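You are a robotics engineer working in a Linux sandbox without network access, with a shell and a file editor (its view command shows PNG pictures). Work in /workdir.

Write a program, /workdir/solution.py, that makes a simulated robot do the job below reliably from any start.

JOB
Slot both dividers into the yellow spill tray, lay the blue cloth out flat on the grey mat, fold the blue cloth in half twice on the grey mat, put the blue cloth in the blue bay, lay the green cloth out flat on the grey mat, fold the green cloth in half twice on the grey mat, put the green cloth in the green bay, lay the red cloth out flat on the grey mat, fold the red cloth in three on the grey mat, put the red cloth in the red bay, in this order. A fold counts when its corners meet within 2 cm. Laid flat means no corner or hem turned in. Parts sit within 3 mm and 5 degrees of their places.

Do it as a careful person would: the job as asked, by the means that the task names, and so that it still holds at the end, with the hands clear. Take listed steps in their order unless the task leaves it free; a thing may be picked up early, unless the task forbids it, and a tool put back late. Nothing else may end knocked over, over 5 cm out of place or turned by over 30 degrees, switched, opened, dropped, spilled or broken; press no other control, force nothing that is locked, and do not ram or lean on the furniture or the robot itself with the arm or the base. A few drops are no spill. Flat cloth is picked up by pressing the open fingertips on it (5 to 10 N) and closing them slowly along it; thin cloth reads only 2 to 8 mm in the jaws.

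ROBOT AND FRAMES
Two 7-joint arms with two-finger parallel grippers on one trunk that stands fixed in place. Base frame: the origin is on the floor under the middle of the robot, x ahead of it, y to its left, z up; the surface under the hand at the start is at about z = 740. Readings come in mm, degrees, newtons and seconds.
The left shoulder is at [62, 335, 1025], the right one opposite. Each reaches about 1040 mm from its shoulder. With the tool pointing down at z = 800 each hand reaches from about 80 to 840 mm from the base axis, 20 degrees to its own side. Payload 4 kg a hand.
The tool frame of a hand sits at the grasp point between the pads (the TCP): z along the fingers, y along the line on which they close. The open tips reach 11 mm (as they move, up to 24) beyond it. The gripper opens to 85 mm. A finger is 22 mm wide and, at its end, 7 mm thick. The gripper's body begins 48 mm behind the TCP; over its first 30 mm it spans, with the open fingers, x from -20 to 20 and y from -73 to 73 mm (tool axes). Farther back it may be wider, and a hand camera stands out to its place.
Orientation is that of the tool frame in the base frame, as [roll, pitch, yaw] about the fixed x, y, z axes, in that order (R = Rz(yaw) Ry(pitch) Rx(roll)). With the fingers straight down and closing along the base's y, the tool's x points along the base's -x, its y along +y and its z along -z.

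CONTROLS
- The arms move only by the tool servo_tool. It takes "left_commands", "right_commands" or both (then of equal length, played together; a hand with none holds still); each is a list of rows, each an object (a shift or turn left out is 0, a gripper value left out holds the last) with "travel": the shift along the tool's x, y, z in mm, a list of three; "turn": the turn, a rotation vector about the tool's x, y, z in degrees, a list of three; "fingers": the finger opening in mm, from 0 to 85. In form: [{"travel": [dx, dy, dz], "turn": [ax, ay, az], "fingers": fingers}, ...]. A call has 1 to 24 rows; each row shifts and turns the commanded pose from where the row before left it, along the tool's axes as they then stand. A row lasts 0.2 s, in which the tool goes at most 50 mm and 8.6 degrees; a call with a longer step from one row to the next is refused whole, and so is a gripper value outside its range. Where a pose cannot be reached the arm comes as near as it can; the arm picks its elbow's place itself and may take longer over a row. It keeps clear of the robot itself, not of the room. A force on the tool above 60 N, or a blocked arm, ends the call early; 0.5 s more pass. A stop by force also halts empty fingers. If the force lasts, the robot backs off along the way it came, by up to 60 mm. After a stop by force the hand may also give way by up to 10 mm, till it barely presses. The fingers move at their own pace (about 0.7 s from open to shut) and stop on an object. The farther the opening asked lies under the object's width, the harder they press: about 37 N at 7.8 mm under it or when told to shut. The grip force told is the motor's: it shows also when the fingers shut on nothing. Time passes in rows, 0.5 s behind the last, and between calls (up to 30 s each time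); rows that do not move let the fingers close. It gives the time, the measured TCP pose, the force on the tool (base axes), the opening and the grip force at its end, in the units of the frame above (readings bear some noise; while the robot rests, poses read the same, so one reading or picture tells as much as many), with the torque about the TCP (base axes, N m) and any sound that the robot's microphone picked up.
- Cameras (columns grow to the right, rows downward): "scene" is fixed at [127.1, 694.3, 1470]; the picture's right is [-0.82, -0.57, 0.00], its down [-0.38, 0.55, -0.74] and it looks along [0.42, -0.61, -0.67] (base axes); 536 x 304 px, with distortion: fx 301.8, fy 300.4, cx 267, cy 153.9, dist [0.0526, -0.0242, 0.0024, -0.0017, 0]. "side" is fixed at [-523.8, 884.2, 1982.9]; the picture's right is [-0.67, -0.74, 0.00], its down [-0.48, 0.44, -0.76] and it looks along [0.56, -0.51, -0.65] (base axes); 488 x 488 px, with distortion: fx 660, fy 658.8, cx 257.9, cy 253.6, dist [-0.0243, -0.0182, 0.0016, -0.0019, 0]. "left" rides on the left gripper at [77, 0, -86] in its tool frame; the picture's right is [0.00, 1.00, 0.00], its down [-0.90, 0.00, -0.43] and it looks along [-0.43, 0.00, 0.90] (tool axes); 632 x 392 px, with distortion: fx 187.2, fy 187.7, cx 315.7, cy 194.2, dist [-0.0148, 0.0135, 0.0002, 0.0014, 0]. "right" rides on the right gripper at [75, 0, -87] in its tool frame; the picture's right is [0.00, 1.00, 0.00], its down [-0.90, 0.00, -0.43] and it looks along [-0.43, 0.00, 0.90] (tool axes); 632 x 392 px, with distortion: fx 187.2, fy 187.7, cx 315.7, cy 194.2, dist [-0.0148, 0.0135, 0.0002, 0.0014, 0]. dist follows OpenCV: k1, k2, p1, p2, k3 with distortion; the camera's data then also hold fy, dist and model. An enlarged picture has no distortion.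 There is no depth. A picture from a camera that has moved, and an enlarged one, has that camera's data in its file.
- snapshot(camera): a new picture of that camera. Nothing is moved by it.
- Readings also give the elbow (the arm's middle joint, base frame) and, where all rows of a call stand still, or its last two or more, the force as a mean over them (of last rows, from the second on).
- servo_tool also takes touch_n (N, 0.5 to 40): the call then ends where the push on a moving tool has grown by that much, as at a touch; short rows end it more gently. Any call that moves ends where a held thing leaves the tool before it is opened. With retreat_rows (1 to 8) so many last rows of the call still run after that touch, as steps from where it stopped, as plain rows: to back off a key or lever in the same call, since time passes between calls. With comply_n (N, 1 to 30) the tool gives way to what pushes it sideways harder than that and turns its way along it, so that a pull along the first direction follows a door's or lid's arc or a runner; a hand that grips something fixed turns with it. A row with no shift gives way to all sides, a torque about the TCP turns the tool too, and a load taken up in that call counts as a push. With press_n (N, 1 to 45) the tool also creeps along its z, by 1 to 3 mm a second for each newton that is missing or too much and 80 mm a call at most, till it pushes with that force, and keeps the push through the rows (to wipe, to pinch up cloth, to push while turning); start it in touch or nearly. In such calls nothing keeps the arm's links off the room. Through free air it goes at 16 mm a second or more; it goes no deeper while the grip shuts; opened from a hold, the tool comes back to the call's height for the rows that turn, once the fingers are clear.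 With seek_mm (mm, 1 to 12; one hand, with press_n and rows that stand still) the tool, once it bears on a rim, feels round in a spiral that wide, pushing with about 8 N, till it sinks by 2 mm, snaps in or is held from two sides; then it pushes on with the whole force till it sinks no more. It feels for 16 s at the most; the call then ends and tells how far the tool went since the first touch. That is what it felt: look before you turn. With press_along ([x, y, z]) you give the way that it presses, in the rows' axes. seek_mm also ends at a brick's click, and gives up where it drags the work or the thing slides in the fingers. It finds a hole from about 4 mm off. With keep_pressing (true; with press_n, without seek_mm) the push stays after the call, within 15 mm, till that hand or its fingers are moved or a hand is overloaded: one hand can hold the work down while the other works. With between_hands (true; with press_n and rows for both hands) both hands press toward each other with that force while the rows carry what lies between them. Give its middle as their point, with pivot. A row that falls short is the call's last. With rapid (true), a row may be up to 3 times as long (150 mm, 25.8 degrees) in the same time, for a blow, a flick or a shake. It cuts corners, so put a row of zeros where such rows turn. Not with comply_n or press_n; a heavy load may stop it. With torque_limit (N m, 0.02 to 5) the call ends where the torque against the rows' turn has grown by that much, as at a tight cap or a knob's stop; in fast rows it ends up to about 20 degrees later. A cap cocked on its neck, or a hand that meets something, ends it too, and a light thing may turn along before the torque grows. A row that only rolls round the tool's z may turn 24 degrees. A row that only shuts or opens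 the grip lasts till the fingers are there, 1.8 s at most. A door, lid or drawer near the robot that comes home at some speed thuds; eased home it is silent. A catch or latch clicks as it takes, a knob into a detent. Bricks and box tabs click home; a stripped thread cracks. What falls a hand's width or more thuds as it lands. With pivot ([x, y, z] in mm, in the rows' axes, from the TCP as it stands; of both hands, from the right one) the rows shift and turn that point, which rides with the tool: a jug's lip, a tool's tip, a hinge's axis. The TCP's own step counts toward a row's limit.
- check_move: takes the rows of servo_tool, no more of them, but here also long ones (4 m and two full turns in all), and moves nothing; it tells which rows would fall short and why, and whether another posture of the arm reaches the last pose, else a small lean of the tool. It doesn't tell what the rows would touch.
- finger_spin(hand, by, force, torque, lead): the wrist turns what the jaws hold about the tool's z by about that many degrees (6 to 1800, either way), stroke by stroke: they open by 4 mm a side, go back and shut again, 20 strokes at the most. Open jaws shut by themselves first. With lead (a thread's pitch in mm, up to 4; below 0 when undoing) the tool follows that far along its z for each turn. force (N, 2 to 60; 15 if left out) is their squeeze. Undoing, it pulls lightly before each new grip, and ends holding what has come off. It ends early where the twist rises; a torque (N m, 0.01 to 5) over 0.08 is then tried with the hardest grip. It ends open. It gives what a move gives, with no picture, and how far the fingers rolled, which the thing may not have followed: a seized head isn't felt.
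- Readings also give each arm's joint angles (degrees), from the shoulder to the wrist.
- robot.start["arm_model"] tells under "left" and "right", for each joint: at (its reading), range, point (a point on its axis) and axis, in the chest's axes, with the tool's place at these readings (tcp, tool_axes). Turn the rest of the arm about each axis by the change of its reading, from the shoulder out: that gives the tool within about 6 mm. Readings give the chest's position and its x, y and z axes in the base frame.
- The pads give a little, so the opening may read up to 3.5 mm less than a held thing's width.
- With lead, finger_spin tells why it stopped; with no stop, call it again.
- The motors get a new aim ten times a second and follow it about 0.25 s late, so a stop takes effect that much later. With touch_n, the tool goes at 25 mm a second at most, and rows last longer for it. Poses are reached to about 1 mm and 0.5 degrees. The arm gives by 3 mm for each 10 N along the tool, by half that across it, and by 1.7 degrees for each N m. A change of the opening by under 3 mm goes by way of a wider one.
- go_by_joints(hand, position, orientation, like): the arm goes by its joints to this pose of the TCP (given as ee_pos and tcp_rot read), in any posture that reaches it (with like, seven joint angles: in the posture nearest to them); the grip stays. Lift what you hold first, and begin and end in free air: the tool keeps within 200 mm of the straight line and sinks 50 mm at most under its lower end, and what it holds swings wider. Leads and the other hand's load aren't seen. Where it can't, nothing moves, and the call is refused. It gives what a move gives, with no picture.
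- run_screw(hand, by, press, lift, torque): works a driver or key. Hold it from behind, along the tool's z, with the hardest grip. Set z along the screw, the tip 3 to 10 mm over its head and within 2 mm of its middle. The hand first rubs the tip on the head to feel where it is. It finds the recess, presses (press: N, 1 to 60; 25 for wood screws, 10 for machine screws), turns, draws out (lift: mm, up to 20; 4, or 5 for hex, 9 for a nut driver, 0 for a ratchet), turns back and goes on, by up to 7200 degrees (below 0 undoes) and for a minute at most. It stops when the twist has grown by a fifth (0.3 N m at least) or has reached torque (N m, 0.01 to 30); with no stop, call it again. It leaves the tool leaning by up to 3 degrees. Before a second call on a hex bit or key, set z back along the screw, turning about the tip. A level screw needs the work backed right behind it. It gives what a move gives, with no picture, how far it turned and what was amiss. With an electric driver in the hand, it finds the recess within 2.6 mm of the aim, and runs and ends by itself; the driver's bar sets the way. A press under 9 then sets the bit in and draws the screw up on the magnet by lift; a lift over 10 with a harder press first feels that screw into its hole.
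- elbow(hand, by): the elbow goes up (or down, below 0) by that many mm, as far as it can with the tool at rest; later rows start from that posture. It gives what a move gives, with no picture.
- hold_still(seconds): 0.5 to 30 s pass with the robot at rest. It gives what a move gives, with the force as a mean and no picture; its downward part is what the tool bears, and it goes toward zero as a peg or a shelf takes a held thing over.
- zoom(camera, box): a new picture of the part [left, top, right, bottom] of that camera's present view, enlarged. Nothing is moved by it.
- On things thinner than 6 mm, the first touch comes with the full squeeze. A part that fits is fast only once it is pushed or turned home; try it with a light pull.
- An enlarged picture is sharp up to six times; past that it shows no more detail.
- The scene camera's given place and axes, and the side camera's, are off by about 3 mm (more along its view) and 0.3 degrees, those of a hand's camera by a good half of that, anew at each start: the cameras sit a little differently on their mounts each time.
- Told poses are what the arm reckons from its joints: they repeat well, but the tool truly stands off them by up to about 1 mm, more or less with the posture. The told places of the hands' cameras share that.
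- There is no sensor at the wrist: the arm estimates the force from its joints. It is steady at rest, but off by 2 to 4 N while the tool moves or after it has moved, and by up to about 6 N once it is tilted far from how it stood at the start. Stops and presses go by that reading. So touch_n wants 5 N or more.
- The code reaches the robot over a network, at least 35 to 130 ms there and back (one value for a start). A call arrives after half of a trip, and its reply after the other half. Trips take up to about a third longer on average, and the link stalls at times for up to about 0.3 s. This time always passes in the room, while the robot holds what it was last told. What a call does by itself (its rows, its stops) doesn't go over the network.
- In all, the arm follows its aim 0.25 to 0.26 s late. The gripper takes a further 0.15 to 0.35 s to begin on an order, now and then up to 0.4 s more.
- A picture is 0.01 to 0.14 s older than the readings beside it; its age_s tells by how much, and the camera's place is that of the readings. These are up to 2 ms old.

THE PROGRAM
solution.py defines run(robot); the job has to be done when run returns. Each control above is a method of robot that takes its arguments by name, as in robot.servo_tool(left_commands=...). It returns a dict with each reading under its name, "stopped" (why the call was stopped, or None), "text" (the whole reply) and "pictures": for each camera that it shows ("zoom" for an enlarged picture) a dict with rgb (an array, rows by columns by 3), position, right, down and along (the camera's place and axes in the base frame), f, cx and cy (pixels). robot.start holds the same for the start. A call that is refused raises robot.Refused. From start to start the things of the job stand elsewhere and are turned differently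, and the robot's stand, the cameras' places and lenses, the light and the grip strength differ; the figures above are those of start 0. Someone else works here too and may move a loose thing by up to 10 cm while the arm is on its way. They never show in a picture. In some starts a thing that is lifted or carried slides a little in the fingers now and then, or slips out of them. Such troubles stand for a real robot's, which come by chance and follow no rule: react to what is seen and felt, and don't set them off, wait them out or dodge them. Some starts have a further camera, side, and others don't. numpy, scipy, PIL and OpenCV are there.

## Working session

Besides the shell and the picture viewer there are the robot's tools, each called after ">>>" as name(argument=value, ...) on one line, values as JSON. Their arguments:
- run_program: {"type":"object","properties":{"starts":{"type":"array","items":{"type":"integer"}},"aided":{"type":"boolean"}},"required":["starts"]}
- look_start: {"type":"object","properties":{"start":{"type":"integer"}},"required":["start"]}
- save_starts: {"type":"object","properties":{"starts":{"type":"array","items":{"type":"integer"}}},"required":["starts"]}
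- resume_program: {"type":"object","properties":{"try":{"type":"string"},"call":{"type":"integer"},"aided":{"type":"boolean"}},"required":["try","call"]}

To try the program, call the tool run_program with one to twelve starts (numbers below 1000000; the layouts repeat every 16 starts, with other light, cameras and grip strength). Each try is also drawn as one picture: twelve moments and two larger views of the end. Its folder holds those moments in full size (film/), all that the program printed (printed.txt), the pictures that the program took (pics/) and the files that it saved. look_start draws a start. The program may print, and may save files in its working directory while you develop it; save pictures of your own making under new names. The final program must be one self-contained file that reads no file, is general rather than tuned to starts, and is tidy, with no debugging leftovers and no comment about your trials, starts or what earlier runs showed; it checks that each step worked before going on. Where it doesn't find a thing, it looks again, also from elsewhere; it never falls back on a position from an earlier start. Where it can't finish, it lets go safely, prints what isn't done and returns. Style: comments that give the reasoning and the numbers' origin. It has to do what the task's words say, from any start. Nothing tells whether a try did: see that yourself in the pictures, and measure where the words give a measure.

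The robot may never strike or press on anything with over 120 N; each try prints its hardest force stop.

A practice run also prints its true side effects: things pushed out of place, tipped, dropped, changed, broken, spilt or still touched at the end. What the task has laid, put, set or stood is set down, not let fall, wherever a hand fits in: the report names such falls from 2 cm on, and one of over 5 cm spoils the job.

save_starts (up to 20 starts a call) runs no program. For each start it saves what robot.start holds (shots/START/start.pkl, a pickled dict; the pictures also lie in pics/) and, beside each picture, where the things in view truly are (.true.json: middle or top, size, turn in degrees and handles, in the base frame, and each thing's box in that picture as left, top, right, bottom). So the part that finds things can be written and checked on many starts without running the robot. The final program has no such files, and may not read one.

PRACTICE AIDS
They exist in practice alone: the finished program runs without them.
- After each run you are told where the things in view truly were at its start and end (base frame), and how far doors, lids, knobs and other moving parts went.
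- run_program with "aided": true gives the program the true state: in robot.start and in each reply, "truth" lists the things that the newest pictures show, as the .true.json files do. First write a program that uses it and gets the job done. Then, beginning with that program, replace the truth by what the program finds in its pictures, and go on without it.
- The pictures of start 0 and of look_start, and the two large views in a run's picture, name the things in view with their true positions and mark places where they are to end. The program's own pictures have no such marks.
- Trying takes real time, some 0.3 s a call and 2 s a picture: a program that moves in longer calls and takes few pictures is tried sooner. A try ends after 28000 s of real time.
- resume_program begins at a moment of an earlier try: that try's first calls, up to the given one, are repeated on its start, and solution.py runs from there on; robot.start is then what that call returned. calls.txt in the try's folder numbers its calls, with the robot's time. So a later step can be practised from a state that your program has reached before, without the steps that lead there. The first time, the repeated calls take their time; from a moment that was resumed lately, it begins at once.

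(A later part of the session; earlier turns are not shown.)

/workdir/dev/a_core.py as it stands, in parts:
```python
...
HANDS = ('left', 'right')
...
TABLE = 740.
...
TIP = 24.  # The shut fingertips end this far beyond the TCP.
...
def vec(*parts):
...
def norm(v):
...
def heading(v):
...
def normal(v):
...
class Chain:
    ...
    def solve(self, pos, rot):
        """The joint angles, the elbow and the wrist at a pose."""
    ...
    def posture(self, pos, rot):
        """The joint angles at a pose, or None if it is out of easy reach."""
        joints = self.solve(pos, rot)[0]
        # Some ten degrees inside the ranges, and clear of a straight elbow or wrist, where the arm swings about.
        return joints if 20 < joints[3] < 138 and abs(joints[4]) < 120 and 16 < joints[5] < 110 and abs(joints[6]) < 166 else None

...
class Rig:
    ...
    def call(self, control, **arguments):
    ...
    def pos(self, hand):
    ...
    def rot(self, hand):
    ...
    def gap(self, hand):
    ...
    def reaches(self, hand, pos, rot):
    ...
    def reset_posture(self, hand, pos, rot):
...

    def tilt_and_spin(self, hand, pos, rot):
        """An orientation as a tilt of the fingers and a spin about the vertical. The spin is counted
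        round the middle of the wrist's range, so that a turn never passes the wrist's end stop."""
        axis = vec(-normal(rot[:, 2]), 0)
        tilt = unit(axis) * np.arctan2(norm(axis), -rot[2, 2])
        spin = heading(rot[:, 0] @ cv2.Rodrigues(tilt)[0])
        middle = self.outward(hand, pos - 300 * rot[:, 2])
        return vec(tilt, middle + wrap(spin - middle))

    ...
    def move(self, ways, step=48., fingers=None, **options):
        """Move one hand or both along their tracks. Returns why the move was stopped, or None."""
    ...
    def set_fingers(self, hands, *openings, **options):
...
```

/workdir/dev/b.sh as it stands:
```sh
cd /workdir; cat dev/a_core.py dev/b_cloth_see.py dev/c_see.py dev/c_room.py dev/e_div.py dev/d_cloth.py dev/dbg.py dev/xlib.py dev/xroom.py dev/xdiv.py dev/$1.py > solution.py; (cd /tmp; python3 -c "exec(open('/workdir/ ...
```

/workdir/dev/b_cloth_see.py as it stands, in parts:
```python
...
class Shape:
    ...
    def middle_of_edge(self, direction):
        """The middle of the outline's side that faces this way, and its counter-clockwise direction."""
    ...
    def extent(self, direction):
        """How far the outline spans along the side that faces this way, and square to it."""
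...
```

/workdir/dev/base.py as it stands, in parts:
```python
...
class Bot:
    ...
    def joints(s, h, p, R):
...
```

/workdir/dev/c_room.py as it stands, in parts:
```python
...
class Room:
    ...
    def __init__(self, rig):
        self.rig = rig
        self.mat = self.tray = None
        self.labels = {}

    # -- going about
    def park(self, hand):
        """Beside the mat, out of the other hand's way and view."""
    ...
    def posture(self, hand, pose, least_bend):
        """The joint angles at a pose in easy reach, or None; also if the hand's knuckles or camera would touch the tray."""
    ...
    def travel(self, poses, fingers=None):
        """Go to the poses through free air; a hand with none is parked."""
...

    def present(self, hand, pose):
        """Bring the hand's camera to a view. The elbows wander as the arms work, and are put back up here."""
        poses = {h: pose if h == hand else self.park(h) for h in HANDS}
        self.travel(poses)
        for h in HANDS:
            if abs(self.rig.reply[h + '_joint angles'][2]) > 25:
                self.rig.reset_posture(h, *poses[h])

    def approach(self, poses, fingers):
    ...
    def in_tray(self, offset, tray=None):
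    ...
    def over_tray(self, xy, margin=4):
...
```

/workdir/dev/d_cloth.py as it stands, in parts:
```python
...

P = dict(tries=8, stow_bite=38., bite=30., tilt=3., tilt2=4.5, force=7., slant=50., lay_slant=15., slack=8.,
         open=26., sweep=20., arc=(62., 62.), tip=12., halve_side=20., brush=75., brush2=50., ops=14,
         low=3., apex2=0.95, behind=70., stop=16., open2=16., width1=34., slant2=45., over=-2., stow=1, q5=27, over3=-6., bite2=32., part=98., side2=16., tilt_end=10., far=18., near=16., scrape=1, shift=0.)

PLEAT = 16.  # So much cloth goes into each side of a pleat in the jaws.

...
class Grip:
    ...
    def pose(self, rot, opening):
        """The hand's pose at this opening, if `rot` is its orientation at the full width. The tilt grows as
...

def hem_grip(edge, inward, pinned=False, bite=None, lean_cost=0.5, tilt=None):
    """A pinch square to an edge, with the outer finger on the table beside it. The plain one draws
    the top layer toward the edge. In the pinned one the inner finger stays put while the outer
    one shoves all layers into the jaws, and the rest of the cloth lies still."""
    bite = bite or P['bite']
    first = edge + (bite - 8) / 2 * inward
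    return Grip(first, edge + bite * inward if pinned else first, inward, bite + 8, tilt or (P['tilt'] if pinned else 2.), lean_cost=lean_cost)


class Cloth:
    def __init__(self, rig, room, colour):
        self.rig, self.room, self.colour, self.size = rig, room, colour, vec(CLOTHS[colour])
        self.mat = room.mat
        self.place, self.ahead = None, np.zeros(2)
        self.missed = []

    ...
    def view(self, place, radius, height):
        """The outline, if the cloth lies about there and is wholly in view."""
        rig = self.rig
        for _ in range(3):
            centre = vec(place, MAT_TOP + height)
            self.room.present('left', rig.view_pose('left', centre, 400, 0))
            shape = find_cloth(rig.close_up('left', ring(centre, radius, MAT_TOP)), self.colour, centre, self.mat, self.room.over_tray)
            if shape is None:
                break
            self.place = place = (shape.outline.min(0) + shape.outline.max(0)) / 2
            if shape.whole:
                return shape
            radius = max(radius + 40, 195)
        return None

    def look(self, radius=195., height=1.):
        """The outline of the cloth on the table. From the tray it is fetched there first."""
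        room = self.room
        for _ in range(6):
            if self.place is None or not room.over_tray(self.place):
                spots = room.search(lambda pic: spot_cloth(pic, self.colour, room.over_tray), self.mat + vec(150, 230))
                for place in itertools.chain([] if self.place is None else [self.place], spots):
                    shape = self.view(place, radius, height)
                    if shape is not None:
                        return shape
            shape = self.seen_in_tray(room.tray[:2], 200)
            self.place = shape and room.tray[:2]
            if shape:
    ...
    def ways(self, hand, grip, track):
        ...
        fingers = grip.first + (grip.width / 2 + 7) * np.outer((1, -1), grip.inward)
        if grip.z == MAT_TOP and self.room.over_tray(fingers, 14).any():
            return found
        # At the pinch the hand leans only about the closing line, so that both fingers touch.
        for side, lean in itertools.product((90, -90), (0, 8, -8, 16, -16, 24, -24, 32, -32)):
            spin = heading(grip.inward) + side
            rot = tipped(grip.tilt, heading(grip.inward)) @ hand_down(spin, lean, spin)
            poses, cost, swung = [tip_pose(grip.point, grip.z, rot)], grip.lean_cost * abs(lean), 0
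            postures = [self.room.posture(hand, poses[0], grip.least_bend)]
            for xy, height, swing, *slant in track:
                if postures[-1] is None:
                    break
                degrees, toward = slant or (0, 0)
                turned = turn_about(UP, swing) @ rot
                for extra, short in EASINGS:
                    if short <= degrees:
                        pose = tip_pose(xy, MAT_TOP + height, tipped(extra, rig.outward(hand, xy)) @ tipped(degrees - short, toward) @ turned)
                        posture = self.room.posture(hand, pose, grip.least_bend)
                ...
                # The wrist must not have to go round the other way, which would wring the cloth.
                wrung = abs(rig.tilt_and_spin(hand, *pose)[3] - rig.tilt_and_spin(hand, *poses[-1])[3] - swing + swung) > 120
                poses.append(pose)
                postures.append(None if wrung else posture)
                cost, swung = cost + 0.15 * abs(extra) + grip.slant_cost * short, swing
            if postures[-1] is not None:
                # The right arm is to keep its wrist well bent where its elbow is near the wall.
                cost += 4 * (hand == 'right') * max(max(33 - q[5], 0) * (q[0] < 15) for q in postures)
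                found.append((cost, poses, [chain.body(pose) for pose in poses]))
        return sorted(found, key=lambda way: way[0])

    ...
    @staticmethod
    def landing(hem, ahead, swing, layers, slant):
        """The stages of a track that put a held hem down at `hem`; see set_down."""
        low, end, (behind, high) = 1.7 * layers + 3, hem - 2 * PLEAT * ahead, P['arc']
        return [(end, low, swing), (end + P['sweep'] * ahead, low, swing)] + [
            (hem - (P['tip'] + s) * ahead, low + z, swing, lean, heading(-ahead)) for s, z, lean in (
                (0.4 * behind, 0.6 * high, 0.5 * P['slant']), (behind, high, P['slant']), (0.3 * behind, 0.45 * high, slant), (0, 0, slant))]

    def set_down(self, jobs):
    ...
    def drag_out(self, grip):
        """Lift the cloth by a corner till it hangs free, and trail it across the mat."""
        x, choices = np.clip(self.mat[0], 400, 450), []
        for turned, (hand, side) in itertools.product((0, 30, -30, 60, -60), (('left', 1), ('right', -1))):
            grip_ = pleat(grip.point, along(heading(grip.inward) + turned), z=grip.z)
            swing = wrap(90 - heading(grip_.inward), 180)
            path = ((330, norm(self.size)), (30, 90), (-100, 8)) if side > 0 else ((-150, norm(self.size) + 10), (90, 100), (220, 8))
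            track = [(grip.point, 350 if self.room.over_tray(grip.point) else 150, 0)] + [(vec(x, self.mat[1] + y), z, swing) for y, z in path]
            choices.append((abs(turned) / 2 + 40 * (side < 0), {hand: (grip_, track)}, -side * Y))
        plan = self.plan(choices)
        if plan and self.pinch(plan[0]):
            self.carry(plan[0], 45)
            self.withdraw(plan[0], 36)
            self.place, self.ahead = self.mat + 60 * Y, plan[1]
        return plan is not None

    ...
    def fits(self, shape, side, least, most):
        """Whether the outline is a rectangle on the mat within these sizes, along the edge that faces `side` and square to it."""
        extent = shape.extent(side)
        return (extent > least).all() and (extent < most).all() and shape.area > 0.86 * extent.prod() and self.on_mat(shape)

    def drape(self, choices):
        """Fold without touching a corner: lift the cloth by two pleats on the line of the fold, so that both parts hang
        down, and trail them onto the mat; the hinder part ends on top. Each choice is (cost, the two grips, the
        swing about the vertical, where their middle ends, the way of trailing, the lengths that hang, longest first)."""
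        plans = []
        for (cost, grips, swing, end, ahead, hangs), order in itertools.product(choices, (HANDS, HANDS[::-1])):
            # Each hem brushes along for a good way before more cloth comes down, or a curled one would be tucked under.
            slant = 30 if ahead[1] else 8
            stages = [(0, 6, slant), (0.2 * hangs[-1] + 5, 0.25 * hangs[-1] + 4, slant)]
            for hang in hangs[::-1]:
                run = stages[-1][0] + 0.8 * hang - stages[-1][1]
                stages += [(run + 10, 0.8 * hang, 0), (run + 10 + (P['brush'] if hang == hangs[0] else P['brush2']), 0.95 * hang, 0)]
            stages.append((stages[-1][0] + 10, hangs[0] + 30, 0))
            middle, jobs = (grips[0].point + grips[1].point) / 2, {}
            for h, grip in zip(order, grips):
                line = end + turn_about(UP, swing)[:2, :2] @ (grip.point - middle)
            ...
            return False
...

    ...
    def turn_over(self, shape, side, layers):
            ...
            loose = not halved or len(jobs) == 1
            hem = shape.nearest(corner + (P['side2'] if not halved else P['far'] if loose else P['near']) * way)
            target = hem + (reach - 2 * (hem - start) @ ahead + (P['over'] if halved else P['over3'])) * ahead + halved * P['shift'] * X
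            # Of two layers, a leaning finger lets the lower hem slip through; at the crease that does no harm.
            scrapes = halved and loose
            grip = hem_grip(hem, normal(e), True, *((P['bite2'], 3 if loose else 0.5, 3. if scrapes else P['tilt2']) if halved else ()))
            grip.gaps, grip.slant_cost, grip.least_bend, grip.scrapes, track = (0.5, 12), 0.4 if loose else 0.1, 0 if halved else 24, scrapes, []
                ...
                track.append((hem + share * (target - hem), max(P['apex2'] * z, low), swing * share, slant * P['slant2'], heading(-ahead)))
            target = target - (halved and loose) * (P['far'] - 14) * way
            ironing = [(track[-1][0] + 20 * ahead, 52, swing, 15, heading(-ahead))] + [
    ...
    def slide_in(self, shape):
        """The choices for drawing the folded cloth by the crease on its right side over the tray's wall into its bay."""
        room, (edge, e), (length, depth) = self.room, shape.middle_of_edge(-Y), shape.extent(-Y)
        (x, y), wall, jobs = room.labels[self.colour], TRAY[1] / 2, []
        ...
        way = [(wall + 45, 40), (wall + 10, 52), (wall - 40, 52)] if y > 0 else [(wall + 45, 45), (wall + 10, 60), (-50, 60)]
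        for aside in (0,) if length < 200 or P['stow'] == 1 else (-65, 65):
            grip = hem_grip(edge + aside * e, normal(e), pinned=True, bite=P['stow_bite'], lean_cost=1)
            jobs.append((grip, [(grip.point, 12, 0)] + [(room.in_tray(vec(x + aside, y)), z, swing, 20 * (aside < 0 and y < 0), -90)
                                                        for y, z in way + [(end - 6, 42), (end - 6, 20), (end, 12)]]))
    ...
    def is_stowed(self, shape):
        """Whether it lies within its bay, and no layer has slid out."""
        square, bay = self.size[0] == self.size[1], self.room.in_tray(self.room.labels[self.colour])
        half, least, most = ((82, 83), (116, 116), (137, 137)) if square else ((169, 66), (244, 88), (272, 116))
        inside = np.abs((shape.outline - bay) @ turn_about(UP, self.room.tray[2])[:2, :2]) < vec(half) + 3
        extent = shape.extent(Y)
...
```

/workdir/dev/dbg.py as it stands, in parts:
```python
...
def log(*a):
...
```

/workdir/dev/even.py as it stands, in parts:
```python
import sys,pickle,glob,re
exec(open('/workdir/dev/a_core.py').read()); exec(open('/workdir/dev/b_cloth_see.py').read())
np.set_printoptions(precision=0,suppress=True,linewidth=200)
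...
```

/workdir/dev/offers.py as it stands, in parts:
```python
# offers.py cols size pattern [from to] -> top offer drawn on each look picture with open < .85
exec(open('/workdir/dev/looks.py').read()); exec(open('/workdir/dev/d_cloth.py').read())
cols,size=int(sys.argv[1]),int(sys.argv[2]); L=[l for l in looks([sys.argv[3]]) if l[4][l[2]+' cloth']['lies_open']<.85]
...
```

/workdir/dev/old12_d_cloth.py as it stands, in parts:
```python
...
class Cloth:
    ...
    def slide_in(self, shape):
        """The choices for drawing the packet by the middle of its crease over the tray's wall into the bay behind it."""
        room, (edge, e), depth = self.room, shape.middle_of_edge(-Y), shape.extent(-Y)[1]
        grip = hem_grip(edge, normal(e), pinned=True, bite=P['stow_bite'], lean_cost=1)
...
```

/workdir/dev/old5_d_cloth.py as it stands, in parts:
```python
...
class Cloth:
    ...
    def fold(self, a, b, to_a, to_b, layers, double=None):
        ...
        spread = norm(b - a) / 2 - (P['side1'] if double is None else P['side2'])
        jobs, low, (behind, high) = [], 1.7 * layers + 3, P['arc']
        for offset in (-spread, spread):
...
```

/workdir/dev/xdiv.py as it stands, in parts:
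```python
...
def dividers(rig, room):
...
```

```bash
cd /workdir; for f in d_cloth a_core c_room; do cp dev/$f.py dev/old13_$f.py; done
python3 - <<'E'
import re
def sub(f, a, b, n=1):
    s = open(f).read(); assert s.count(a) >= 1, (f, a); 
    if n == 1: assert s.count(a) == 1, (f, a, s.count(a))
    open(f, 'w').write(s.replace(a, b))
A, R, D = 'dev/a_core.py', 'dev/c_room.py', 'dev/d_cloth.py'
sub(A, "return joints if 20 < joints[3] < 138", "return joints if 26 < joints[3] < 138")
sub(A, '''    def tilt_and_spin(self, hand, pos, rot):''', '''    def raise_elbow(self, hand, most):
        """The elbows wander as the arms work. Put one back up if its upper arm has rolled by over `most` degrees."""
        for _ in range(3):
            if abs(self.reply[hand + '_joint angles'][2]) > most:
                lack = self.chain[hand].solve(self.pos(hand), self.rot(hand))[1][2] - self.reply[hand + '_elbow'][2]
                try:
                    self.call('elbow', hand=hand, by=float(np.clip(lack + 15, 15, 400)))
                except self.robot.Refused:
                    return

    def tilt_and_spin(self, hand, pos, rot):''')
sub(R, '''        """Bring the hand's camera to a view. The elbows wander as the arms work, and are put back up here."""
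        poses = {h: pose if h == hand else self.park(h) for h in HANDS}
        self.travel(poses)
        for h in HANDS:
            if abs(self.rig.reply[h + '_joint angles'][2]) > 25:
                self.rig.reset_posture(h, *poses[h])
''', '''        """Bring the hand's camera to a view."""
        self.arrive({hand: pose})
''')
sub(R, '''    def present(self, hand, pose):''', '''    def arrive(self, poses, fingers=None):
        """Travel, and put the elbows up. An arm that has got stuck goes by its joints to its parking place and sets out anew."""
        rig = self.rig
        goals = {h: poses.get(h) or self.park(h) for h in HANDS}
        for last in (False, False, True):
            self.travel(poses, fingers)
            for h in HANDS:
                rig.raise_elbow(h, 25 if h == 'left' else 16)
            stuck = [h for h in HANDS if norm(rig.pos(h) - goals[h][0]) > 8]
            if not stuck or last:
                return not stuck
            for h in stuck:
                rig.move({h: (vec(rig.pos(h)[:2], max(rig.pos(h)[2], TABLE + 150)), None)})
                rig.reset_posture(h, *self.park(h))

    def present(self, hand, pose):''')
sub(R, '''        rig = self.rig
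        self.travel({h: (vec(pos[:2], max(pos[2], TABLE + 96)), rot) for h, (pos, rot) in poses.items()}, fingers)
        if any(norm((rig.pos(h) - pos)[:2]) > 8 for h, (pos, _) in poses.items()):
            return False
        rig.move(poses)
        return all(norm((rig.pos(h) - pos)[:2]) < 8 for h, (pos, _) in poses.items())
''', '''        rig = self.rig
        if self.arrive({h: self.above(pose) for h, pose in poses.items()}, fingers):
            rig.move(poses)
        short = [(h, *pose) for h, pose in poses.items() if norm(rig.pos(h) - pose[0]) > 30 or norm((rig.pos(h) - pose[0])[:2]) > 8]
        self.unreached += short
        return not short

    @staticmethod
    def above(pose):
        """From where a pose is come down on: the fingertips are higher than a heap or the dividers."""
        return vec(pose[0][:2], max(pose[0][2], TABLE + 96)), pose[1]

    def has_failed(self, hand, pose):
        return any(h == hand and norm((pos - pose[0])[:2]) < 25 and np.trace(rot.T @ pose[1]) > 2.99 for h, pos, rot in self.unreached)

    def let_go(self):
        """Set down whatever is held right where it is, and clear the hands."""
        rig = self.rig
        for h in HANDS:
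            if 0.5 < rig.gap(h) < 12:
                rig.move({h: (vec(rig.pos(h)[:2], TABLE + TIP), None)}, step=10, touch_n=8)
                rig.set_fingers([h], 30)
            rig.move({h: (vec(rig.pos(h)[:2], max(rig.pos(h)[2], TABLE + 150)), None)})
        self.travel({})
''')
sub(R, "        self.labels = {}\n", "        self.labels, self.unreached = {}, []\n")

s = open(D).read()
s = s[:s.index("P = dict(")] + s[s.index("PLEAT = 16."):]
for k, v in dict(tilt_end='10', force='PRESS', sweep='20', tip='12', slack='8', open='26', open2='16', halve_side='20', width1='34', part='98', stow_bite='38', low='3', apex2='0.95', slant2='45', stop='16', behind='70', lay_slant='15', ops='30', tries='8').items():
    s = s.replace("P['%s']" % k, v)
open(D, 'w').write(s)
sub(D, "PLEAT = 16.  # So much", "PRESS = 7.  # Newtons on the fingertips while they shut; the middle of the 5 to 10 that cloth asks for.\nPLEAT = 16.  # So much")
sub(D, "def hem_grip(edge, inward, pinned=False, bite=None, lean_cost=0.5, tilt=None):", "def hem_grip(edge, inward, pinned=False, bite=30., lean_cost=0.5, tilt=2.):")
sub(D, "    bite = bite or P['bite']\n", "")
sub(D, "tilt or (P['tilt'] if pinned else 2.), lean_cost=lean_cost)", "tilt, lean_cost)")
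sub(D, '''        low, end, (behind, high) = 1.7 * layers + 3, hem - 2 * PLEAT * ahead, P['arc']
        return [(end, low, swing), (end + 20 * ahead, low, swing)] + [
            (hem - (12 + s) * ahead, low + z, swing, lean, heading(-ahead)) for s, z, lean in (
                (0.4 * behind, 0.6 * high, 0.5 * P['slant']), (behind, high, P['slant']), (0.3 * behind, 0.45 * high, slant), (0, 0, slant))]
''', '''        low, end = LAYER + 3, hem - 2 * PLEAT * ahead
        return [(end, low, swing), (end + 20 * ahead, low, swing)] + [
            (hem - back * ahead, low + z, swing, slant, heading(-ahead)) for back, z, slant in ((37, 37, 25), (74, 62, 50), (31, 28, 15), (12, 0, 15))]
''')
sub(D, "def landing(hem, ahead, swing, layers, slant):", "def landing(hem, ahead, swing):")
sub(D, "self.landing(end + line, ahead, turn, 1, 15)", "self.landing(end + line, ahead, turn)")
sub(D, "PLEAT = 16.  # So much", "LAYER = 1.7  # The thickness of the cloth.\nPLEAT = 16.  # So much")
sub(D, "(P['brush'] if hang == hangs[0] else P['brush2'])", "(75 if hang == hangs[0] else 50)")
sub(D, "[], 1.7 * layers + 3", "[], LAYER * layers + 3")
sub(D, "(P['side2'] if not halved else P['far'] if loose else P['near']) * way", "(18 if halved and loose else 16) * way")
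sub(D, "(P['over'] if halved else P['over3'])) * ahead + halved * P['shift'] * X", "(OVER if halved else -6)) * ahead")
sub(D, "LAYER = 1.7 ", "OVER = -2.\nLAYER = 1.7 ")
sub(D, "*((P['bite2'], 3 if loose else 0.5, 3. if scrapes else P['tilt2']) if halved else ()))", "32 if halved else 30, 3 if scrapes else 0.5, 3 if loose else 4.5)")
sub(D, "(P['far'] - 14) * way", "4 * way")
# postures
sub(D, '''            postures = [self.room.posture(hand, poses[0], grip.least_bend)]
''', '''            cost += 60 * self.room.has_failed(hand, poses[0])
            postures = [self.room.posture(hand, poses[0], grip.least_bend) if rig.reaches(hand, *self.room.above(poses[0])) else None]
''')
sub(D, '''                found.append((cost, poses, [chain''', '''                # Near the end of the wrist's roll, an arm drops its elbow to gain room.
                cost += 0.8 * max(max(abs(q[6]) for q in postures) - 145, 0)
                found.append((cost, poses, [chain''')
# fetch with the right hand
sub(D, '''        x, choices = np.clip(self.mat[0], 400, 450), []
        for turned, (hand, side) in itertools.product((0, 30, -30, 60, -60), (('left', 1), ('right', -1))):
''', '''        x, choices, in_tray = np.clip(self.mat[0], 400, 450), [], self.room.over_tray(grip.point)
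        # Over the tray the left arm would meet the parked right one.
        for turned, (hand, side) in itertools.product((0, 30, -30, 60, -60), (('right', -1), ('left', 1))[:1 if in_tray else 2]):
''')
sub(D, "350 if self.room.over_tray(grip.point) else 150", "350 if in_tray else 150")
# red stow
sub(D, '''        for aside in (0,) if length < 200 or P['stow'] == 1 else (-65, 65):
            grip = hem_grip(edge + aside * e, normal(e), pinned=True, bite=38, lean_cost=1)
''', '''        # The long packet would crumple if one hand drew it.
        for aside in (0,) if self.square else (-65, 65):
            grip = hem_grip(edge + aside * e, normal(e), True, 38, 1, 3 if self.square else 4)
            # A pleat of the top layer alone is thinner, and would pull the packet open.
            grip.gaps, grip.scrapes = (3.5, 20), not self.square
''')
sub(D, "(length, depth) = self.room, shape.middle_of_edge(-Y), shape.extent(-Y)", "depth = self.room, shape.middle_of_edge(-Y), shape.extent(-Y)[1]")
sub(D, "        self.mat = room.mat\n", "        self.mat, self.square = room.mat, self.size[0] == self.size[1]\n")
sub(D, '''        square, bay = self.size[0] == self.size[1], self.room.in_tray(self.room.labels[self.colour])
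        half, least, most = ((82, 83), (116, 116), (137, 137)) if square else ((169, 66), (244, 88), (272, 116))
''', '''        bay = self.room.in_tray(self.room.labels[self.colour])
        half, least, most, fill = ((82, 83), (116, 116), (137, 137), 0.86) if self.square else ((169, 66), (244, 88), (272, 114), 0.78)
''')
sub(D, "(extent < most).all() and shape.area > 0.86 * extent.prod()\n", "(extent < most).all() and shape.area > fill * extent.prod()\n")
E
grep -n "P\[" dev/d_cloth.py; grep -n "square" dev/d_cloth.py; python3 dev/ops.py runs/048* 2>/dev/null | grep -i "stow" | head -20; cat dev/bay.py; cat dev/smoke.py
```

```text
43:    """A pinch square to an edge, with the outer finger on the table beside it. The plain one draws
53:        self.mat, self.square = room.mat, self.size[0] == self.size[1]
388:        """Whether the outline is a rectangle on the mat within these sizes, along the edge that faces `side` and square to it."""
544:        for aside in (0,) if self.square else (-65, 65):
545:            grip = hem_grip(edge + aside * e, normal(e), True, 38, 1, 3 if self.square else 4)
547:            grip.gaps, grip.scrapes = (3.5, 20), not self.square
569:        half, least, most, fill = ((82, 83), (116, 116), (137, 137), 0.86) if self.square else ((169, 66), (244, 88), (272, 114), 0.78)
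586:        room, square = self.room, self.size[0] == self.size[1]
588:            shape = (self.fold_in_four if square else self.fold_in_three)(self.lay_flat())
593:                    shape = self.seen_in_tray(self.place, 130 if square else 170)
   stow R9 4.1 > 0.23 z 5 6 14 4 d 15 3d 16 | e 124 128; begin green  > 0.25;
   stow R9 8.3 > 0.24 z 4 35 18 5 d 21 3d 37 | e 123 127; begin red  > 0.24;
   stow R3 6.5 > 0.33 z 10 34 6 17 d 70 96 240 244 | e 115 263;
   stow R9 8.5 > 0.24 z 5 8 7 8 d 19 3d 19 | e 133 128; begin green  > 0.26;
   stow R3 12.1 > 0.25 z 9 7 6 4 d 8 3d 9 | e 130 134;
   stow R9 4.0 > 0.25 z 4 5 13 12 d 26 3d 27 | e 141 133; begin red  > 0.23;
   stow R3 6.0 > 0.34 z 17 20 14 32 d 77 85 238 239 | e 131 264;
   stow R9 8.7 > 0.26 z 6 5 12 19 d 14 3d 20 | e 133 125; begin green  > 0.26;
   stow R3 10.6 > 0.26 z 4 11 15 9 d 20 3d 23 | e 134 127;
   stow R9 8.3 > 0.25 z 5 14 16 4 d 28 3d 30 | e 138 134; begin red  > 0.23;
   stow R9 4.5 > 0.25 z 9 18 16 7 d 138 3d 138 | e 131 130; begin green  > 0.26;
   stow R9 7.6 > 0.27 z 6 5 14 4 d 25 3d 25 | e 137 127; begin red  > 0.24;
   stow R3 3.6 > 0.31 z 11 22 4 28 d 52 90 239 240 | e 108 264;
   stow R3 9.6 > 0.25 z 4 10 8 4 d 18 3d 18 | e 130 136; begin green  > 0.25;
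   stow R9 3.1 > 0.26 z 5 9 11 4 d 26 3d 27 | e 132 129; begin red  > 0.26;
   stow R3 10.3 > 0.34 z 5 12 32 19 d 70 83 239 251 | e 101 254;
   stow R9 3.1 > 0.54 z 1 4 4 4 d 93 144 146 154 | e 238 185; begin green  > 0.25;
   stow R3 6.7 > 0.25 z 5 21 4 10 d 16 3d 24 | e 128 128;
   stow R9 10.1 > 0.26 z 6 17 13 4 d 12 3d 18 | e 131 127; begin red  > 0.24;
   stow R3 7.2 > 0.34 z 16 8 12 35 d 65 81 238 248 | e 110 258;
import sys,re,json,numpy as np
for d in sys.argv[1:]:
    t=open(d+'/log.txt').read()
    for m in re.finditer(r'#(\d+) zoom right \S+\n *\d+ STATE (\S+) (\S+) .*(\[\[.*\]\])\n *\d+ SEEN (\d+) (\[.*?\]) (\[.*?\]).*EXT (\[.*?\])\n *\d+ BAY (\[\[.*\]\])',t):
        K=np.array(json.loads(m.group(4)),float); D=np.sort(np.linalg.norm(K[:,None,:2]-K[:,:2],axis=2)[np.triu_indices(4,1)]).round().astype(int)
        e=np.array(re.sub(r'[\[\]]','',m.group(8)).split(),float)
        print(d[5:],m.group(1),m.group(2),'top',m.group(3),'d',D[:2] if D[-1]>200 else D[-1],'ext',e,'fill %.2f'%(int(m.group(5))/e.prod()),'miss',m.group(7),m.group(9).replace(' ',''))
# runs the moves on a kinematic stand-in, with made-up outlines
import sys,os; sys.path.insert(0,'/workdir/dev')
from fake import *
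os.makedirs('/tmp/fake_start1',exist_ok=True); os.chdir('/tmp/fake_start1')
exec(open('/workdir/solution.py').read())
def rect(c,w,h,yaw=0):
    s=Shape.__new__(Shape); Rm=turn_about(UP,yaw)[:2,:2]
    s.quad=c+np.array([[-w,-h],[w,-h],[w,h],[-w,h]])/2@Rm.T; s.outline=resample(s.quad,1.); s.area=w*h; s.centre=c; return s
for n in (0,3,4,10):
    f=Fake(n,glob.glob('/workdir/runs/046_start3/p0[45]*.pkl')[:1]); rig=make_rig(f); room=quick_room(rig); CUR[0]=None; m=room.mat
    C=Cloth(rig,room,'blue'); s=rect(m,260,260); s.outline=s.outline[np.linalg.norm(s.outline-s.quad[2],axis=1)>14]
    C.smooth_corner(s,s.quad[2]); h=rect(vec(405,np.clip(50,m[1]-24,m[1]+24)),130,260)
    print(m,C.turn_over(h,-Y,4),C.deliver(C.slide_in(rect(h.centre+65*Y,130,130))))
    R=Cloth(rig,room,'red'); print(R.turn_over(rect(m+30*Y,260,206),-Y,3))
    for P['stow'] in (1,2): print(R.deliver(R.slide_in(rect(m+80*Y,260,103))))
    for c,w,h in (('red',260,104),('blue',130,130),('green',130,130)):
        s=rect(room.in_tray(room.labels[c]),w,h); t=np.roll(s.outline,-6,0)-np.roll(s.outline,6,0); s.inward=np.array([unit(normal(v)) for v in t])
        K=Cloth(rig,room,c); K.fetch(s); print(c,K.is_stowed(s),K.place)
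    room.travel({})
```

```bash
cd /workdir; python3 - <<'E'
import re,glob,numpy as np
for run in ('048','049','050'):
  for d in sorted(glob.glob('runs/%s_*'%run)):
    v=np.array([(float(a),float(b)) for a,b in re.findall(r'(?m)^ *(\d+) #\d+ t=([\d.]+)',open(d+'/log.txt').read())])
    k=np.searchsorted(v[:,1],np.arange(0,v[-1,1],100)); k=np.r_[k,len(v)-1]
    print(d,v[-1],(np.diff(v[k,0])/np.maximum(np.diff(v[k,1]),1)).round(1))
E
cat dev/f2.py dev/f3.py; python3 dev/f2.py runs/048* | head -60
```

```text
runs/048_start12 [1227.   406.5] [3.  3.1 3.3 2.9 1. ]
runs/048_start13 [1141.   413.3] [2.3 2.8 3.2 2.9 2. ]
runs/048_start14 [1089.   391.2] [2.4 3.  2.7 3.1]
runs/048_start15 [1105.   400.2] [2.6 3.1 2.5 3.1 0. ]
runs/048_start16 [1096.  388.] [2.5 3.  2.7 3.2]
runs/048_start17 [1011.   376.5] [2.6 2.6 2.8 2.9]
runs/048_start18 [1031.   384.2] [2.7 3.2 2.6 2.4]
runs/048_start19 [1127.   389.7] [2.6 3.3 2.9 2.9]
runs/048_start20 [954.  346.6] [2.4 2.8 3.  3.1]
runs/048_start21 [980.  346.1] [2.6 3.3 2.6 3. ]
runs/048_start22 [823. 294.] [2.6 2.6 3.4]
runs/048_start23 [1068.   368.4] [2.5 3.3 2.9 3.1]
runs/049_start32 [1672.   686.7] [1.2 2.2 2.6 3.1 2.9 2.6 2.5]
runs/049_start33 [1126.  511.] [1.2 2.  2.6 2.5 2.8 2.7]
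runs/049_start34 [1377.   564.5] [1.3 2.2 2.5 3.2 3.2 2.4]
runs/049_start35 [1536.  638.] [1.2 2.5 2.6 2.7 2.6 3.1 2.2]
runs/049_start36 [1174.   527.4] [1.2 2.4 2.7 2.6 2.5 1.4]
runs/049_start37 [1165.   543.1] [1.2 2.4 2.4 2.  2.7 2.5]
runs/049_start38 [1186.   541.6] [1.2 2.2 2.6 2.4 2.5 2.6]
runs/049_start39 [1232.   538.1] [1.2 2.1 3.  2.6 2.2 3.3]
runs/049_start40 [1576.   672.1] [1.2 2.1 2.8 2.8 2.6 2.4 2.6]
runs/049_start42 [1334.   534.1] [1.2 2.4 2.4 3.  3.1 3.7]
runs/049_start43 [1574.   678.6] [1.2 2.1 2.6 2.8 2.9 2.7 1.9]
runs/049_start45 [1462.   551.4] [1.3 2.5 3.1 2.9 3.3 3.2]
runs/050_start0 [37.  35.9] [1.1]
import sys,re,json,numpy as np
# page corners (lower, upper of the original layers) relative to the base's mean, after each phase of the second fold
for d in sys.argv[1:]:
    B=open(d+'/log.txt').read().split(' OP ')[1:]
    for i,blk in enumerate(B):
        if not blk.startswith('foldC') or 'PINCH [' not in blk: continue
        calls=re.findall(r'#\d+ t=\S+ (.*)\n *\d+ +K (\[.*)',blk); K=[np.array(json.loads(k),float) for _,k in calls]
        D=np.sort(np.linalg.norm(K[0][:,None]-K[0],axis=2)[np.triu_indices(4,1)])
        if D[1]>60: continue
        o=np.argsort(K[0][:,1]); page,base=o[:2],o[2:]; b=K[0][base].mean(0); p0=K[0][page].mean(0)
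        f=lambda k,b=b:'%3d,%3d,%2d'%(*(k[page].mean(0)-b)[:2],k[page][:,2].max()-741)
        ip=max(j for j,(c,_) in enumerate(calls) if "{'press_n': 7.0}" in c); kp=[j for j,(c,_) in enumerate(calls) if 'keep_pressing' in c]
        if len(kp)<2: continue
        out=[d[-7:].replace('start',''),re.findall(r'PINCH (\[.*?\])',blk)[-1].ljust(11),'len %d'%np.linalg.norm(b-p0),'pinch %3d'%(K[ip][page].mean(0)-p0)[1],'| turned',f(K[kp[0]-5]),'| near',f(K[kp[0]]),'| back',f(K[kp[1]-3]),'| swept',f(K[kp[1]-1]),'| end',f(K[-1]),'base %d,%d'%tuple((K[-1][base].mean(0)-b)[:2])]
        for nb in B[i+1:i+3]:
            if nb.startswith('stow') and 'STATE' in nb:
                k=np.array(json.loads(re.findall(r'STATE .*(\[\[.*\]\])',nb)[0]),float); out+=['| bay',f(k,k[base].mean(0))]
        print(*out)
import sys,re,json,numpy as np
# all four corners relative to the base's mean before the second fold: before, end, bay
for d in sys.argv[1:]:
    B=open(d+'/log.txt').read().split(' OP ')[1:]
    for i,blk in enumerate(B):
        if not blk.startswith('foldC') or 'PINCH [' not in blk: continue
        calls=re.findall(r'#\d+ t=\S+ (.*)\n *\d+ +K (\[.*)',blk); K=[np.array(json.loads(k),float) for _,k in calls]
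        D=np.sort(np.linalg.norm(K[0][:,None]-K[0],axis=2)[np.triu_indices(4,1)])
        if D[1]>60: continue
        o=np.argsort(K[0][:,1]); page,base=o[:2],o[2:]; b=K[0][base].mean(0)
        page=page[np.argsort(K[0][page,2],kind='stable')]; base=base[np.argsort(K[0][base,2],kind='stable')]
        g=lambda k,idx,b:' '.join('%3d,%3d,%2d'%(*(k[j]-b)[:2],k[j,2]-741) for j in idx)
        dm=lambda k:'d%d'%np.linalg.norm(k[:,None,:2]-k[:,:2],axis=2).max()
        out=[d[-7:].replace('start',''),'pre',g(K[0],base,b),'pg %d,%d'%tuple((K[0][page[1]]-K[0][page[0]])[:2]),'| end',g(K[-1],base,b),'/',g(K[-1],page,b),dm(K[-1]),*re.findall(r'QUART (\w).* (\[.*)',blk)[-1:]]
        for nb in B[i+1:i+3]:
            if nb.startswith('stow') and 'STATE' in nb:
                k=np.array(json.loads(re.findall(r'STATE .*(\[\[.*\]\])',nb)[0]),float); bb=k[base].mean(0); out+=['| bay',g(k,base,bb),'/',g(k,page,bb),dm(k)]
        print(*out)
12 [4.1, 2.9]  len 255 pinch  27 | turned  -3, -8,33 | near  -3, -8,33 | back   1,  0,27 | swept   4, 13, 5 | end   4, 12, 9 base 2,-2 | bay  -4,  8,14
12 [2.0, 3.5]  len 248 pinch  23 | turned  -7, -7,27 | near  -6, -8,27 | back  -6,  0,29 | swept  -4, 20,12 | end   4, 16,10 base 2,5
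13 [6.8, 2.3]  len 256 pinch  25 | turned -34,-52,15 | near -37,-44,14 | back -37,-32,17 | swept -27, -3,38 | end -15,  0,41 base 0,0 | bay -12,  4,35
14 [2.9, 3.6]  len 254 pinch  24 | turned  -4, -3,28 | near  -4, -4,28 | back  -3,  6,28 | swept   0, 17, 4 | end   0, 17, 4 base 5,-1 | bay  -9, 13, 8
14 [5.2, 8.5]  len 255 pinch  23 | turned   2,-13,26 | near   2,-12,27 | back   4, -6,10 | swept   3,  8, 6 | end   6,  9, 5 base 6,1 | bay   4,  4, 9
15 [2.4, 2.8]  len 255 pinch  25 | turned  -7, -9,37 | near  -7, -9,37 | back  -4, -4,34 | swept  -1,  9, 5 | end  -1, 10, 6 base 4,-2 | bay  -8, 12,13
16 [4.2, 8.4]  len 252 pinch  20 | turned   0,-16,15 | near   0,-16,15 | back   4, -9,16 | swept   6,  9,13 | end   6, 10,12 base 3,0 | bay  -1,  7,19
16 [5.3, 3.4]  len 249 pinch  16 | turned  -9, -3,29 | near  -9, -3,29 | back  -5,  9,13 | swept  -5, 11, 5 | end  -6, 10,10 base 3,2 | bay  -8,  9,15
17 [5.7, 8.8]  len 255 pinch  21 | turned  -5,-23,24 | near  -5,-23,24 | back   1,  7,18 | swept   1, 12, 9 | end   0, 13,10 base 6,-6 | bay   0,  8,16
18 [2.8, 4.0]  len 251 pinch  22 | turned -40,-64,23 | near -62,-34,19 | back -63,-25,23 | swept -61,-20,14 | end -60,-21,14 base 6,3 | bay -69,-15,18
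19 [2.8, 9.7]  len 256 pinch  18 | turned  -3,-18,28 | near  -3,-18,28 | back  -8,  1,46 | swept   0, 35, 6 | end   1, 32, 9 base 1,-1 | bay   3, 19,14
20 [4.4, 8.0]  len 244 pinch  20 | turned -10,-16,26 | near -10,-15,26 | back   3, -1,14 | swept   6,  8, 9 | end   8,  6, 8 base 0,1 | bay  11,  0,10
21 [6.0, 9.2]  len 255 pinch  22 | turned   0,-17,24 | near   0,-17,24 | back   1,  8,54 | swept   5, 21,10 | end   5, 21,10 base 2,-1 | bay   5, 23,11
22 [2.9, 4.3]  len 251 pinch  18 | turned  -6,-12,29 | near  -6,-12,30 | back  -6, -5,15 | swept  -3,  6,18 | end  -3,  6,18 base 2,-2 | bay  -3, -2,21
23 [3.6, 7.2]  len 256 pinch  20 | turned  -5,-17,20 | near  -6,-18,19 | back   1,  4,16 | swept   3, 10, 8 | end   3,  9,12 base 2,-2 | bay  -1,  8,17
```

>>> run_program(starts=[1], aided=true)

```text
start 1: the program ran to its end; ended at 33 s after 11 calls; force stops 0; side effects: none; picture: runs/051_start1/film.png
truly, at the start (base frame, mm): long divider middle [771.0, -281.0, 765.0], turned -108.0 degrees; short divider middle [729.0, -267.0, 765.0], turned -108.0 degrees; blue cloth middle [445.0, 393.0, 754.0], its own corners [[407.0, 454.0, 741.0], [381.0, 362.0, 741.0], [520.0, 265.0, 746.0], [518.0, 496.0, 741.0]], 48% lying open; grey mat top [475.0, 10.0, 741.0], turned -90.0 degrees; blue bay top [419.0, -272.0, 744.0], turned -90.0 degrees; green cloth middle [697.0, 333.0, 754.0], its own corners [[696.0, 364.0, 741.0], [770.0, 334.0, 741.0], [719.0, 409.0, 769.0], [597.0, 367.0, 741.0]], 27% lying open; green bay top [590.0, -272.0, 744.0], turned -90.0 degrees; red cloth middle [757.0, 106.0, 757.0], its own corners [[735.0, 132.0, 741.0], [772.0, -6.0, 742.0], [715.0, 162.0, 759.0], [721.0, 220.0, 741.0]], 23% lying open; red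 bay top [505.0, -424.0, 744.0], turned -90.0 degrees; spill tray middle [505.0, -340.0, 757.0], turned -90.0 degrees; divider stand middle [750.0, -274.0, 748.0], turned -108.0 degrees
truly, at the end (base frame, mm): long divider middle [771.0, -281.0, 765.0], turned -108.0 degrees; short divider middle [729.0, -267.0, 765.0], turned -108.0 degrees; blue cloth middle [445.0, 393.0, 754.0], its own corners [[407.0, 454.0, 741.0], [381.0, 362.0, 741.0], [520.0, 265.0, 746.0], [518.0, 496.0, 741.0]], 48% lying open; grey mat top [475.0, 10.0, 741.0], turned -90.0 degrees; blue bay top [419.0, -272.0, 744.0], turned -90.0 degrees; green cloth middle [697.0, 333.0, 754.0], its own corners [[696.0, 364.0, 741.0], [770.0, 334.0, 741.0], [719.0, 409.0, 769.0], [597.0, 367.0, 741.0]], 27% lying open; green bay top [590.0, -272.0, 744.0], turned -90.0 degrees; red cloth middle [757.0, 106.0, 757.0], its own corners [[735.0, 132.0, 741.0], [772.0, -6.0, 742.0], [715.0, 162.0, 759.0], [721.0, 220.0, 741.0]], 23% lying open; red bay top [505.0, -424.0, 744.0], turned -90.0 degrees; spill tray middle [505.0, -340.0, 757.0], turned -90.0 degrees; divider stand middle [750.0, -274.0, 748.0], turned -108.0 degrees
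left -150 19.4 [237.8, 607.1, 1287.0] [-55.  52. -99. 108.  52.  86. -54.] [ 152.7  335.3 1435.2] None time_s: 19.4 left_ee_pos: [419.9, 350.2, 959.9] left_tcp_rot: [179.9, -0.1, -0.2] left_contact_force: [2.1, -3.1, -1.5] left_torque: [0.53, 0.28, -0.1
left 400 22.7 [151.9, 374.9, 1433.0] [-23.  14. -24. 108.   7.  58.  -4.] [ 152.9  335.2 1435.1] None time_s: 22.7 left_ee_pos: [419.7, 349.5, 959.9] left_tcp_rot: [179.9, 0.0, -0.2] left_contact_force: [2.4, -1.1, -1.5] left_torque: [0.2, 0.38, -0.19]
left 50 23.6 [151.9, 374.9, 1433.0] [-23.  14. -24. 108.   7.  58.  -4.] [ 152.9  335.2 1435.1] None time_s: 23.6 left_ee_pos: [419.7, 349.5, 959.9] left_tcp_rot: [179.9, 0.0, -0.2] left_contact_force: [2.5, -1.3, -1.6] left_torque: [0.24, 0.38, -0.18
left -20 25.6 [160.2, 453.0, 1415.0] [-48.  23. -59. 108.  22.  62. -20.] [ 153.1  335.4 1435.1] None time_s: 25.6 left_ee_pos: [420.2, 350.5, 959.6] left_tcp_rot: [179.9, -0.1, -0.2] left_contact_force: [1.0, -4.1, -0.7] left_torque: [0.74, 0.07, -0.2
left 30 27.2 [153.1, 393.1, 1430.1] [-31.  16. -34. 108.  10.  59.  -7.] [ 153.5  335.4 1435. ] None time_s: 27.2 left_ee_pos: [420.1, 350.4, 959.6] left_tcp_rot: [179.9, 0.0, -0.2] left_contact_force: [1.1, -2.0, -1.5] left_torque: [0.56, 0.05, -0.25
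refused -500 -500 is not a number from -400 to 400
refused 1000 1000 is not a number from -400 to 400
right -30 30.1 [157.0, -467.0, 1411.0] [-52.  24. -62. 107.  24.  63. -19.] [ 154.3 -340.2 1434.7] None time_s: 30.1 left_ee_pos: [420.1, 350.4, 959.5] left_tcp_rot: [179.9, 0.0, -0.2] left_contact_force: [1.0, -1.6, -0.5] left_torque: [0.47, -0.02, -0.1
right 100 32.9 [152.9, -348.1, 1434.9] [ -8.  13.  -2. 109.   1.  58.   6.] [ 154.2 -340.2 1434.8] None time_s: 32.9 left_ee_pos: [420.1, 350.4, 959.5] left_tcp_rot: [179.9, 0.0, -0.2] left_contact_force: [0.4, -1.7, -0.7] left_torque: [0.48, -0.1, -0.2]
```

>>> run_program(starts=[2], aided=true)

```text
start 2: the program ran to its end; ended at 33 s after 11 calls; force stops 0; side effects: none; picture: runs/052_start2/film.png
truly, at the start (base frame, mm): long divider middle [758.0, -299.0, 765.0], turned -95.0 degrees; short divider middle [714.0, -295.0, 765.0], turned -95.0 degrees; blue cloth middle [423.0, 335.0, 757.0], its own corners [[426.0, 369.0, 742.0], [373.0, 296.0, 741.0], [430.0, 255.0, 741.0], [505.0, 408.0, 742.0]], 26% lying open; grey mat top [475.0, -40.0, 741.0], turned -90.0 degrees; blue bay top [419.0, -322.0, 744.0], turned -90.0 degrees; green cloth middle [791.0, 272.0, 755.0], its own corners [[807.0, 308.0, 741.0], [870.0, 258.0, 741.0], [794.0, 340.0, 770.0], [675.0, 303.0, 741.0]], 26% lying open; green bay top [590.0, -322.0, 744.0], turned -90.0 degrees; red cloth middle [712.0, 9.0, 757.0], its own corners [[698.0, 31.0, 741.0], [723.0, -98.0, 742.0], [687.0, 24.0, 774.0], [672.0, 127.0, 741.0]], 25% lying open; red bay top [505.0, -474.0, 744.0], turned -90.0 degrees; spill tray middle [505.0, -390.0, 757.0], turned -90.0 degrees; divider stand middle [736.0, -297.0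, 748.0], turned -95.0 degrees
truly, at the end (base frame, mm): long divider middle [758.0, -299.0, 765.0], turned -95.0 degrees; short divider middle [714.0, -295.0, 765.0], turned -95.0 degrees; blue cloth middle [423.0, 335.0, 757.0], its own corners [[426.0, 369.0, 742.0], [373.0, 296.0, 741.0], [430.0, 255.0, 741.0], [505.0, 408.0, 742.0]], 26% lying open; grey mat top [475.0, -40.0, 741.0], turned -90.0 degrees; blue bay top [419.0, -322.0, 744.0], turned -90.0 degrees; green cloth middle [791.0, 272.0, 755.0], its own corners [[807.0, 308.0, 741.0], [870.0, 258.0, 741.0], [794.0, 340.0, 770.0], [675.0, 303.0, 741.0]], 26% lying open; green bay top [590.0, -322.0, 744.0], turned -90.0 degrees; red cloth middle [712.0, 9.0, 757.0], its own corners [[698.0, 31.0, 741.0], [723.0, -98.0, 742.0], [687.0, 24.0, 774.0], [672.0, 127.0, 741.0]], 25% lying open; red bay top [505.0, -474.0, 744.0], turned -90.0 degrees; spill tray middle [505.0, -390.0, 757.0], turned -90.0 degrees; divider stand middle [736.0, -297.0, 748.0], turned -95.0 degrees
left -150 19.8 [275.8, 579.2, 1286.9] [-47.  52. -98. 107.  52.  86. -62.] [ 154.8  322.1 1434.8] None time_s: 19.8 left_ee_pos: [420.1, 299.8, 959.6] left_tcp_rot: [-180.0, 0.2, 0.0] left_contact_force: [-0.6, 1.2, 0.9] left_torque: [0.17, 0.03, 0.06] 
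left 400 23.0 [160.0, 368.9, 1432.0] [-18.  15. -28. 108.   8.  59. -14.] [ 154.   322.1 1435. ] None time_s: 23.0 left_ee_pos: [420.0, 300.0, 960.1] left_tcp_rot: [-179.9, 0.1, -0.1] left_contact_force: [0.3, 0.6, 1.6] left_torque: [0.25, 0.1, 0.17] l
left 50 23.9 [160.0, 368.9, 1432.0] [-18.  15. -28. 108.   8.  59. -14.] [ 154.   322.1 1435. ] None time_s: 23.9 left_ee_pos: [420.0, 300.1, 960.1] left_tcp_rot: [-179.9, 0.1, 0.0] left_contact_force: [0.4, 0.2, 1.8] left_torque: [0.31, 0.11, 0.14] l
left -20 25.8 [178.0, 437.1, 1414.0] [-39.  23. -59. 107.  22.  62. -28.] [ 154.   322.1 1435. ] None time_s: 25.8 left_ee_pos: [420.0, 300.0, 960.1] left_tcp_rot: [-179.9, 0.1, -0.1] left_contact_force: [-0.3, 0.7, 1.2] left_torque: [0.14, -0.07, 0.11
left 30 27.4 [163.0, 381.0, 1430.1] [-23.  16. -35. 108.  11.  59. -16.] [ 154.6  322.1 1434.9] None time_s: 27.4 left_ee_pos: [420.0, 299.9, 960.0] left_tcp_rot: [-179.9, 0.2, 0.0] left_contact_force: [1.1, 0.3, 1.7] left_torque: [0.26, 0.08, -0.04] 
refused -500 -500 is not a number from -400 to 400
refused 1000 1000 is not a number from -400 to 400
right -30 30.4 [144.2, -486.9, 1406.2] [-59.  26. -62. 106.  25.  64. -12.] [ 159.5 -354.9 1433. ] None time_s: 30.4 left_ee_pos: [420.1, 300.0, 960.0] left_tcp_rot: [-179.9, 0.2, 0.0] left_contact_force: [1.5, 0.5, 0.9] left_torque: [0.27, 0.18, -0.15] 
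right 100 32.5 [151.0, -395.0, 1431.2] [-32.  16. -23. 107.   7.  59.   7.] [ 158.8 -354.6 1433.2] None time_s: 32.5 left_ee_pos: [420.1, 300.1, 960.0] left_tcp_rot: [-179.9, 0.2, 0.0] left_contact_force: [0.6, 1.0, -0.1] left_torque: [0.18, 0.06, -0.09]
```

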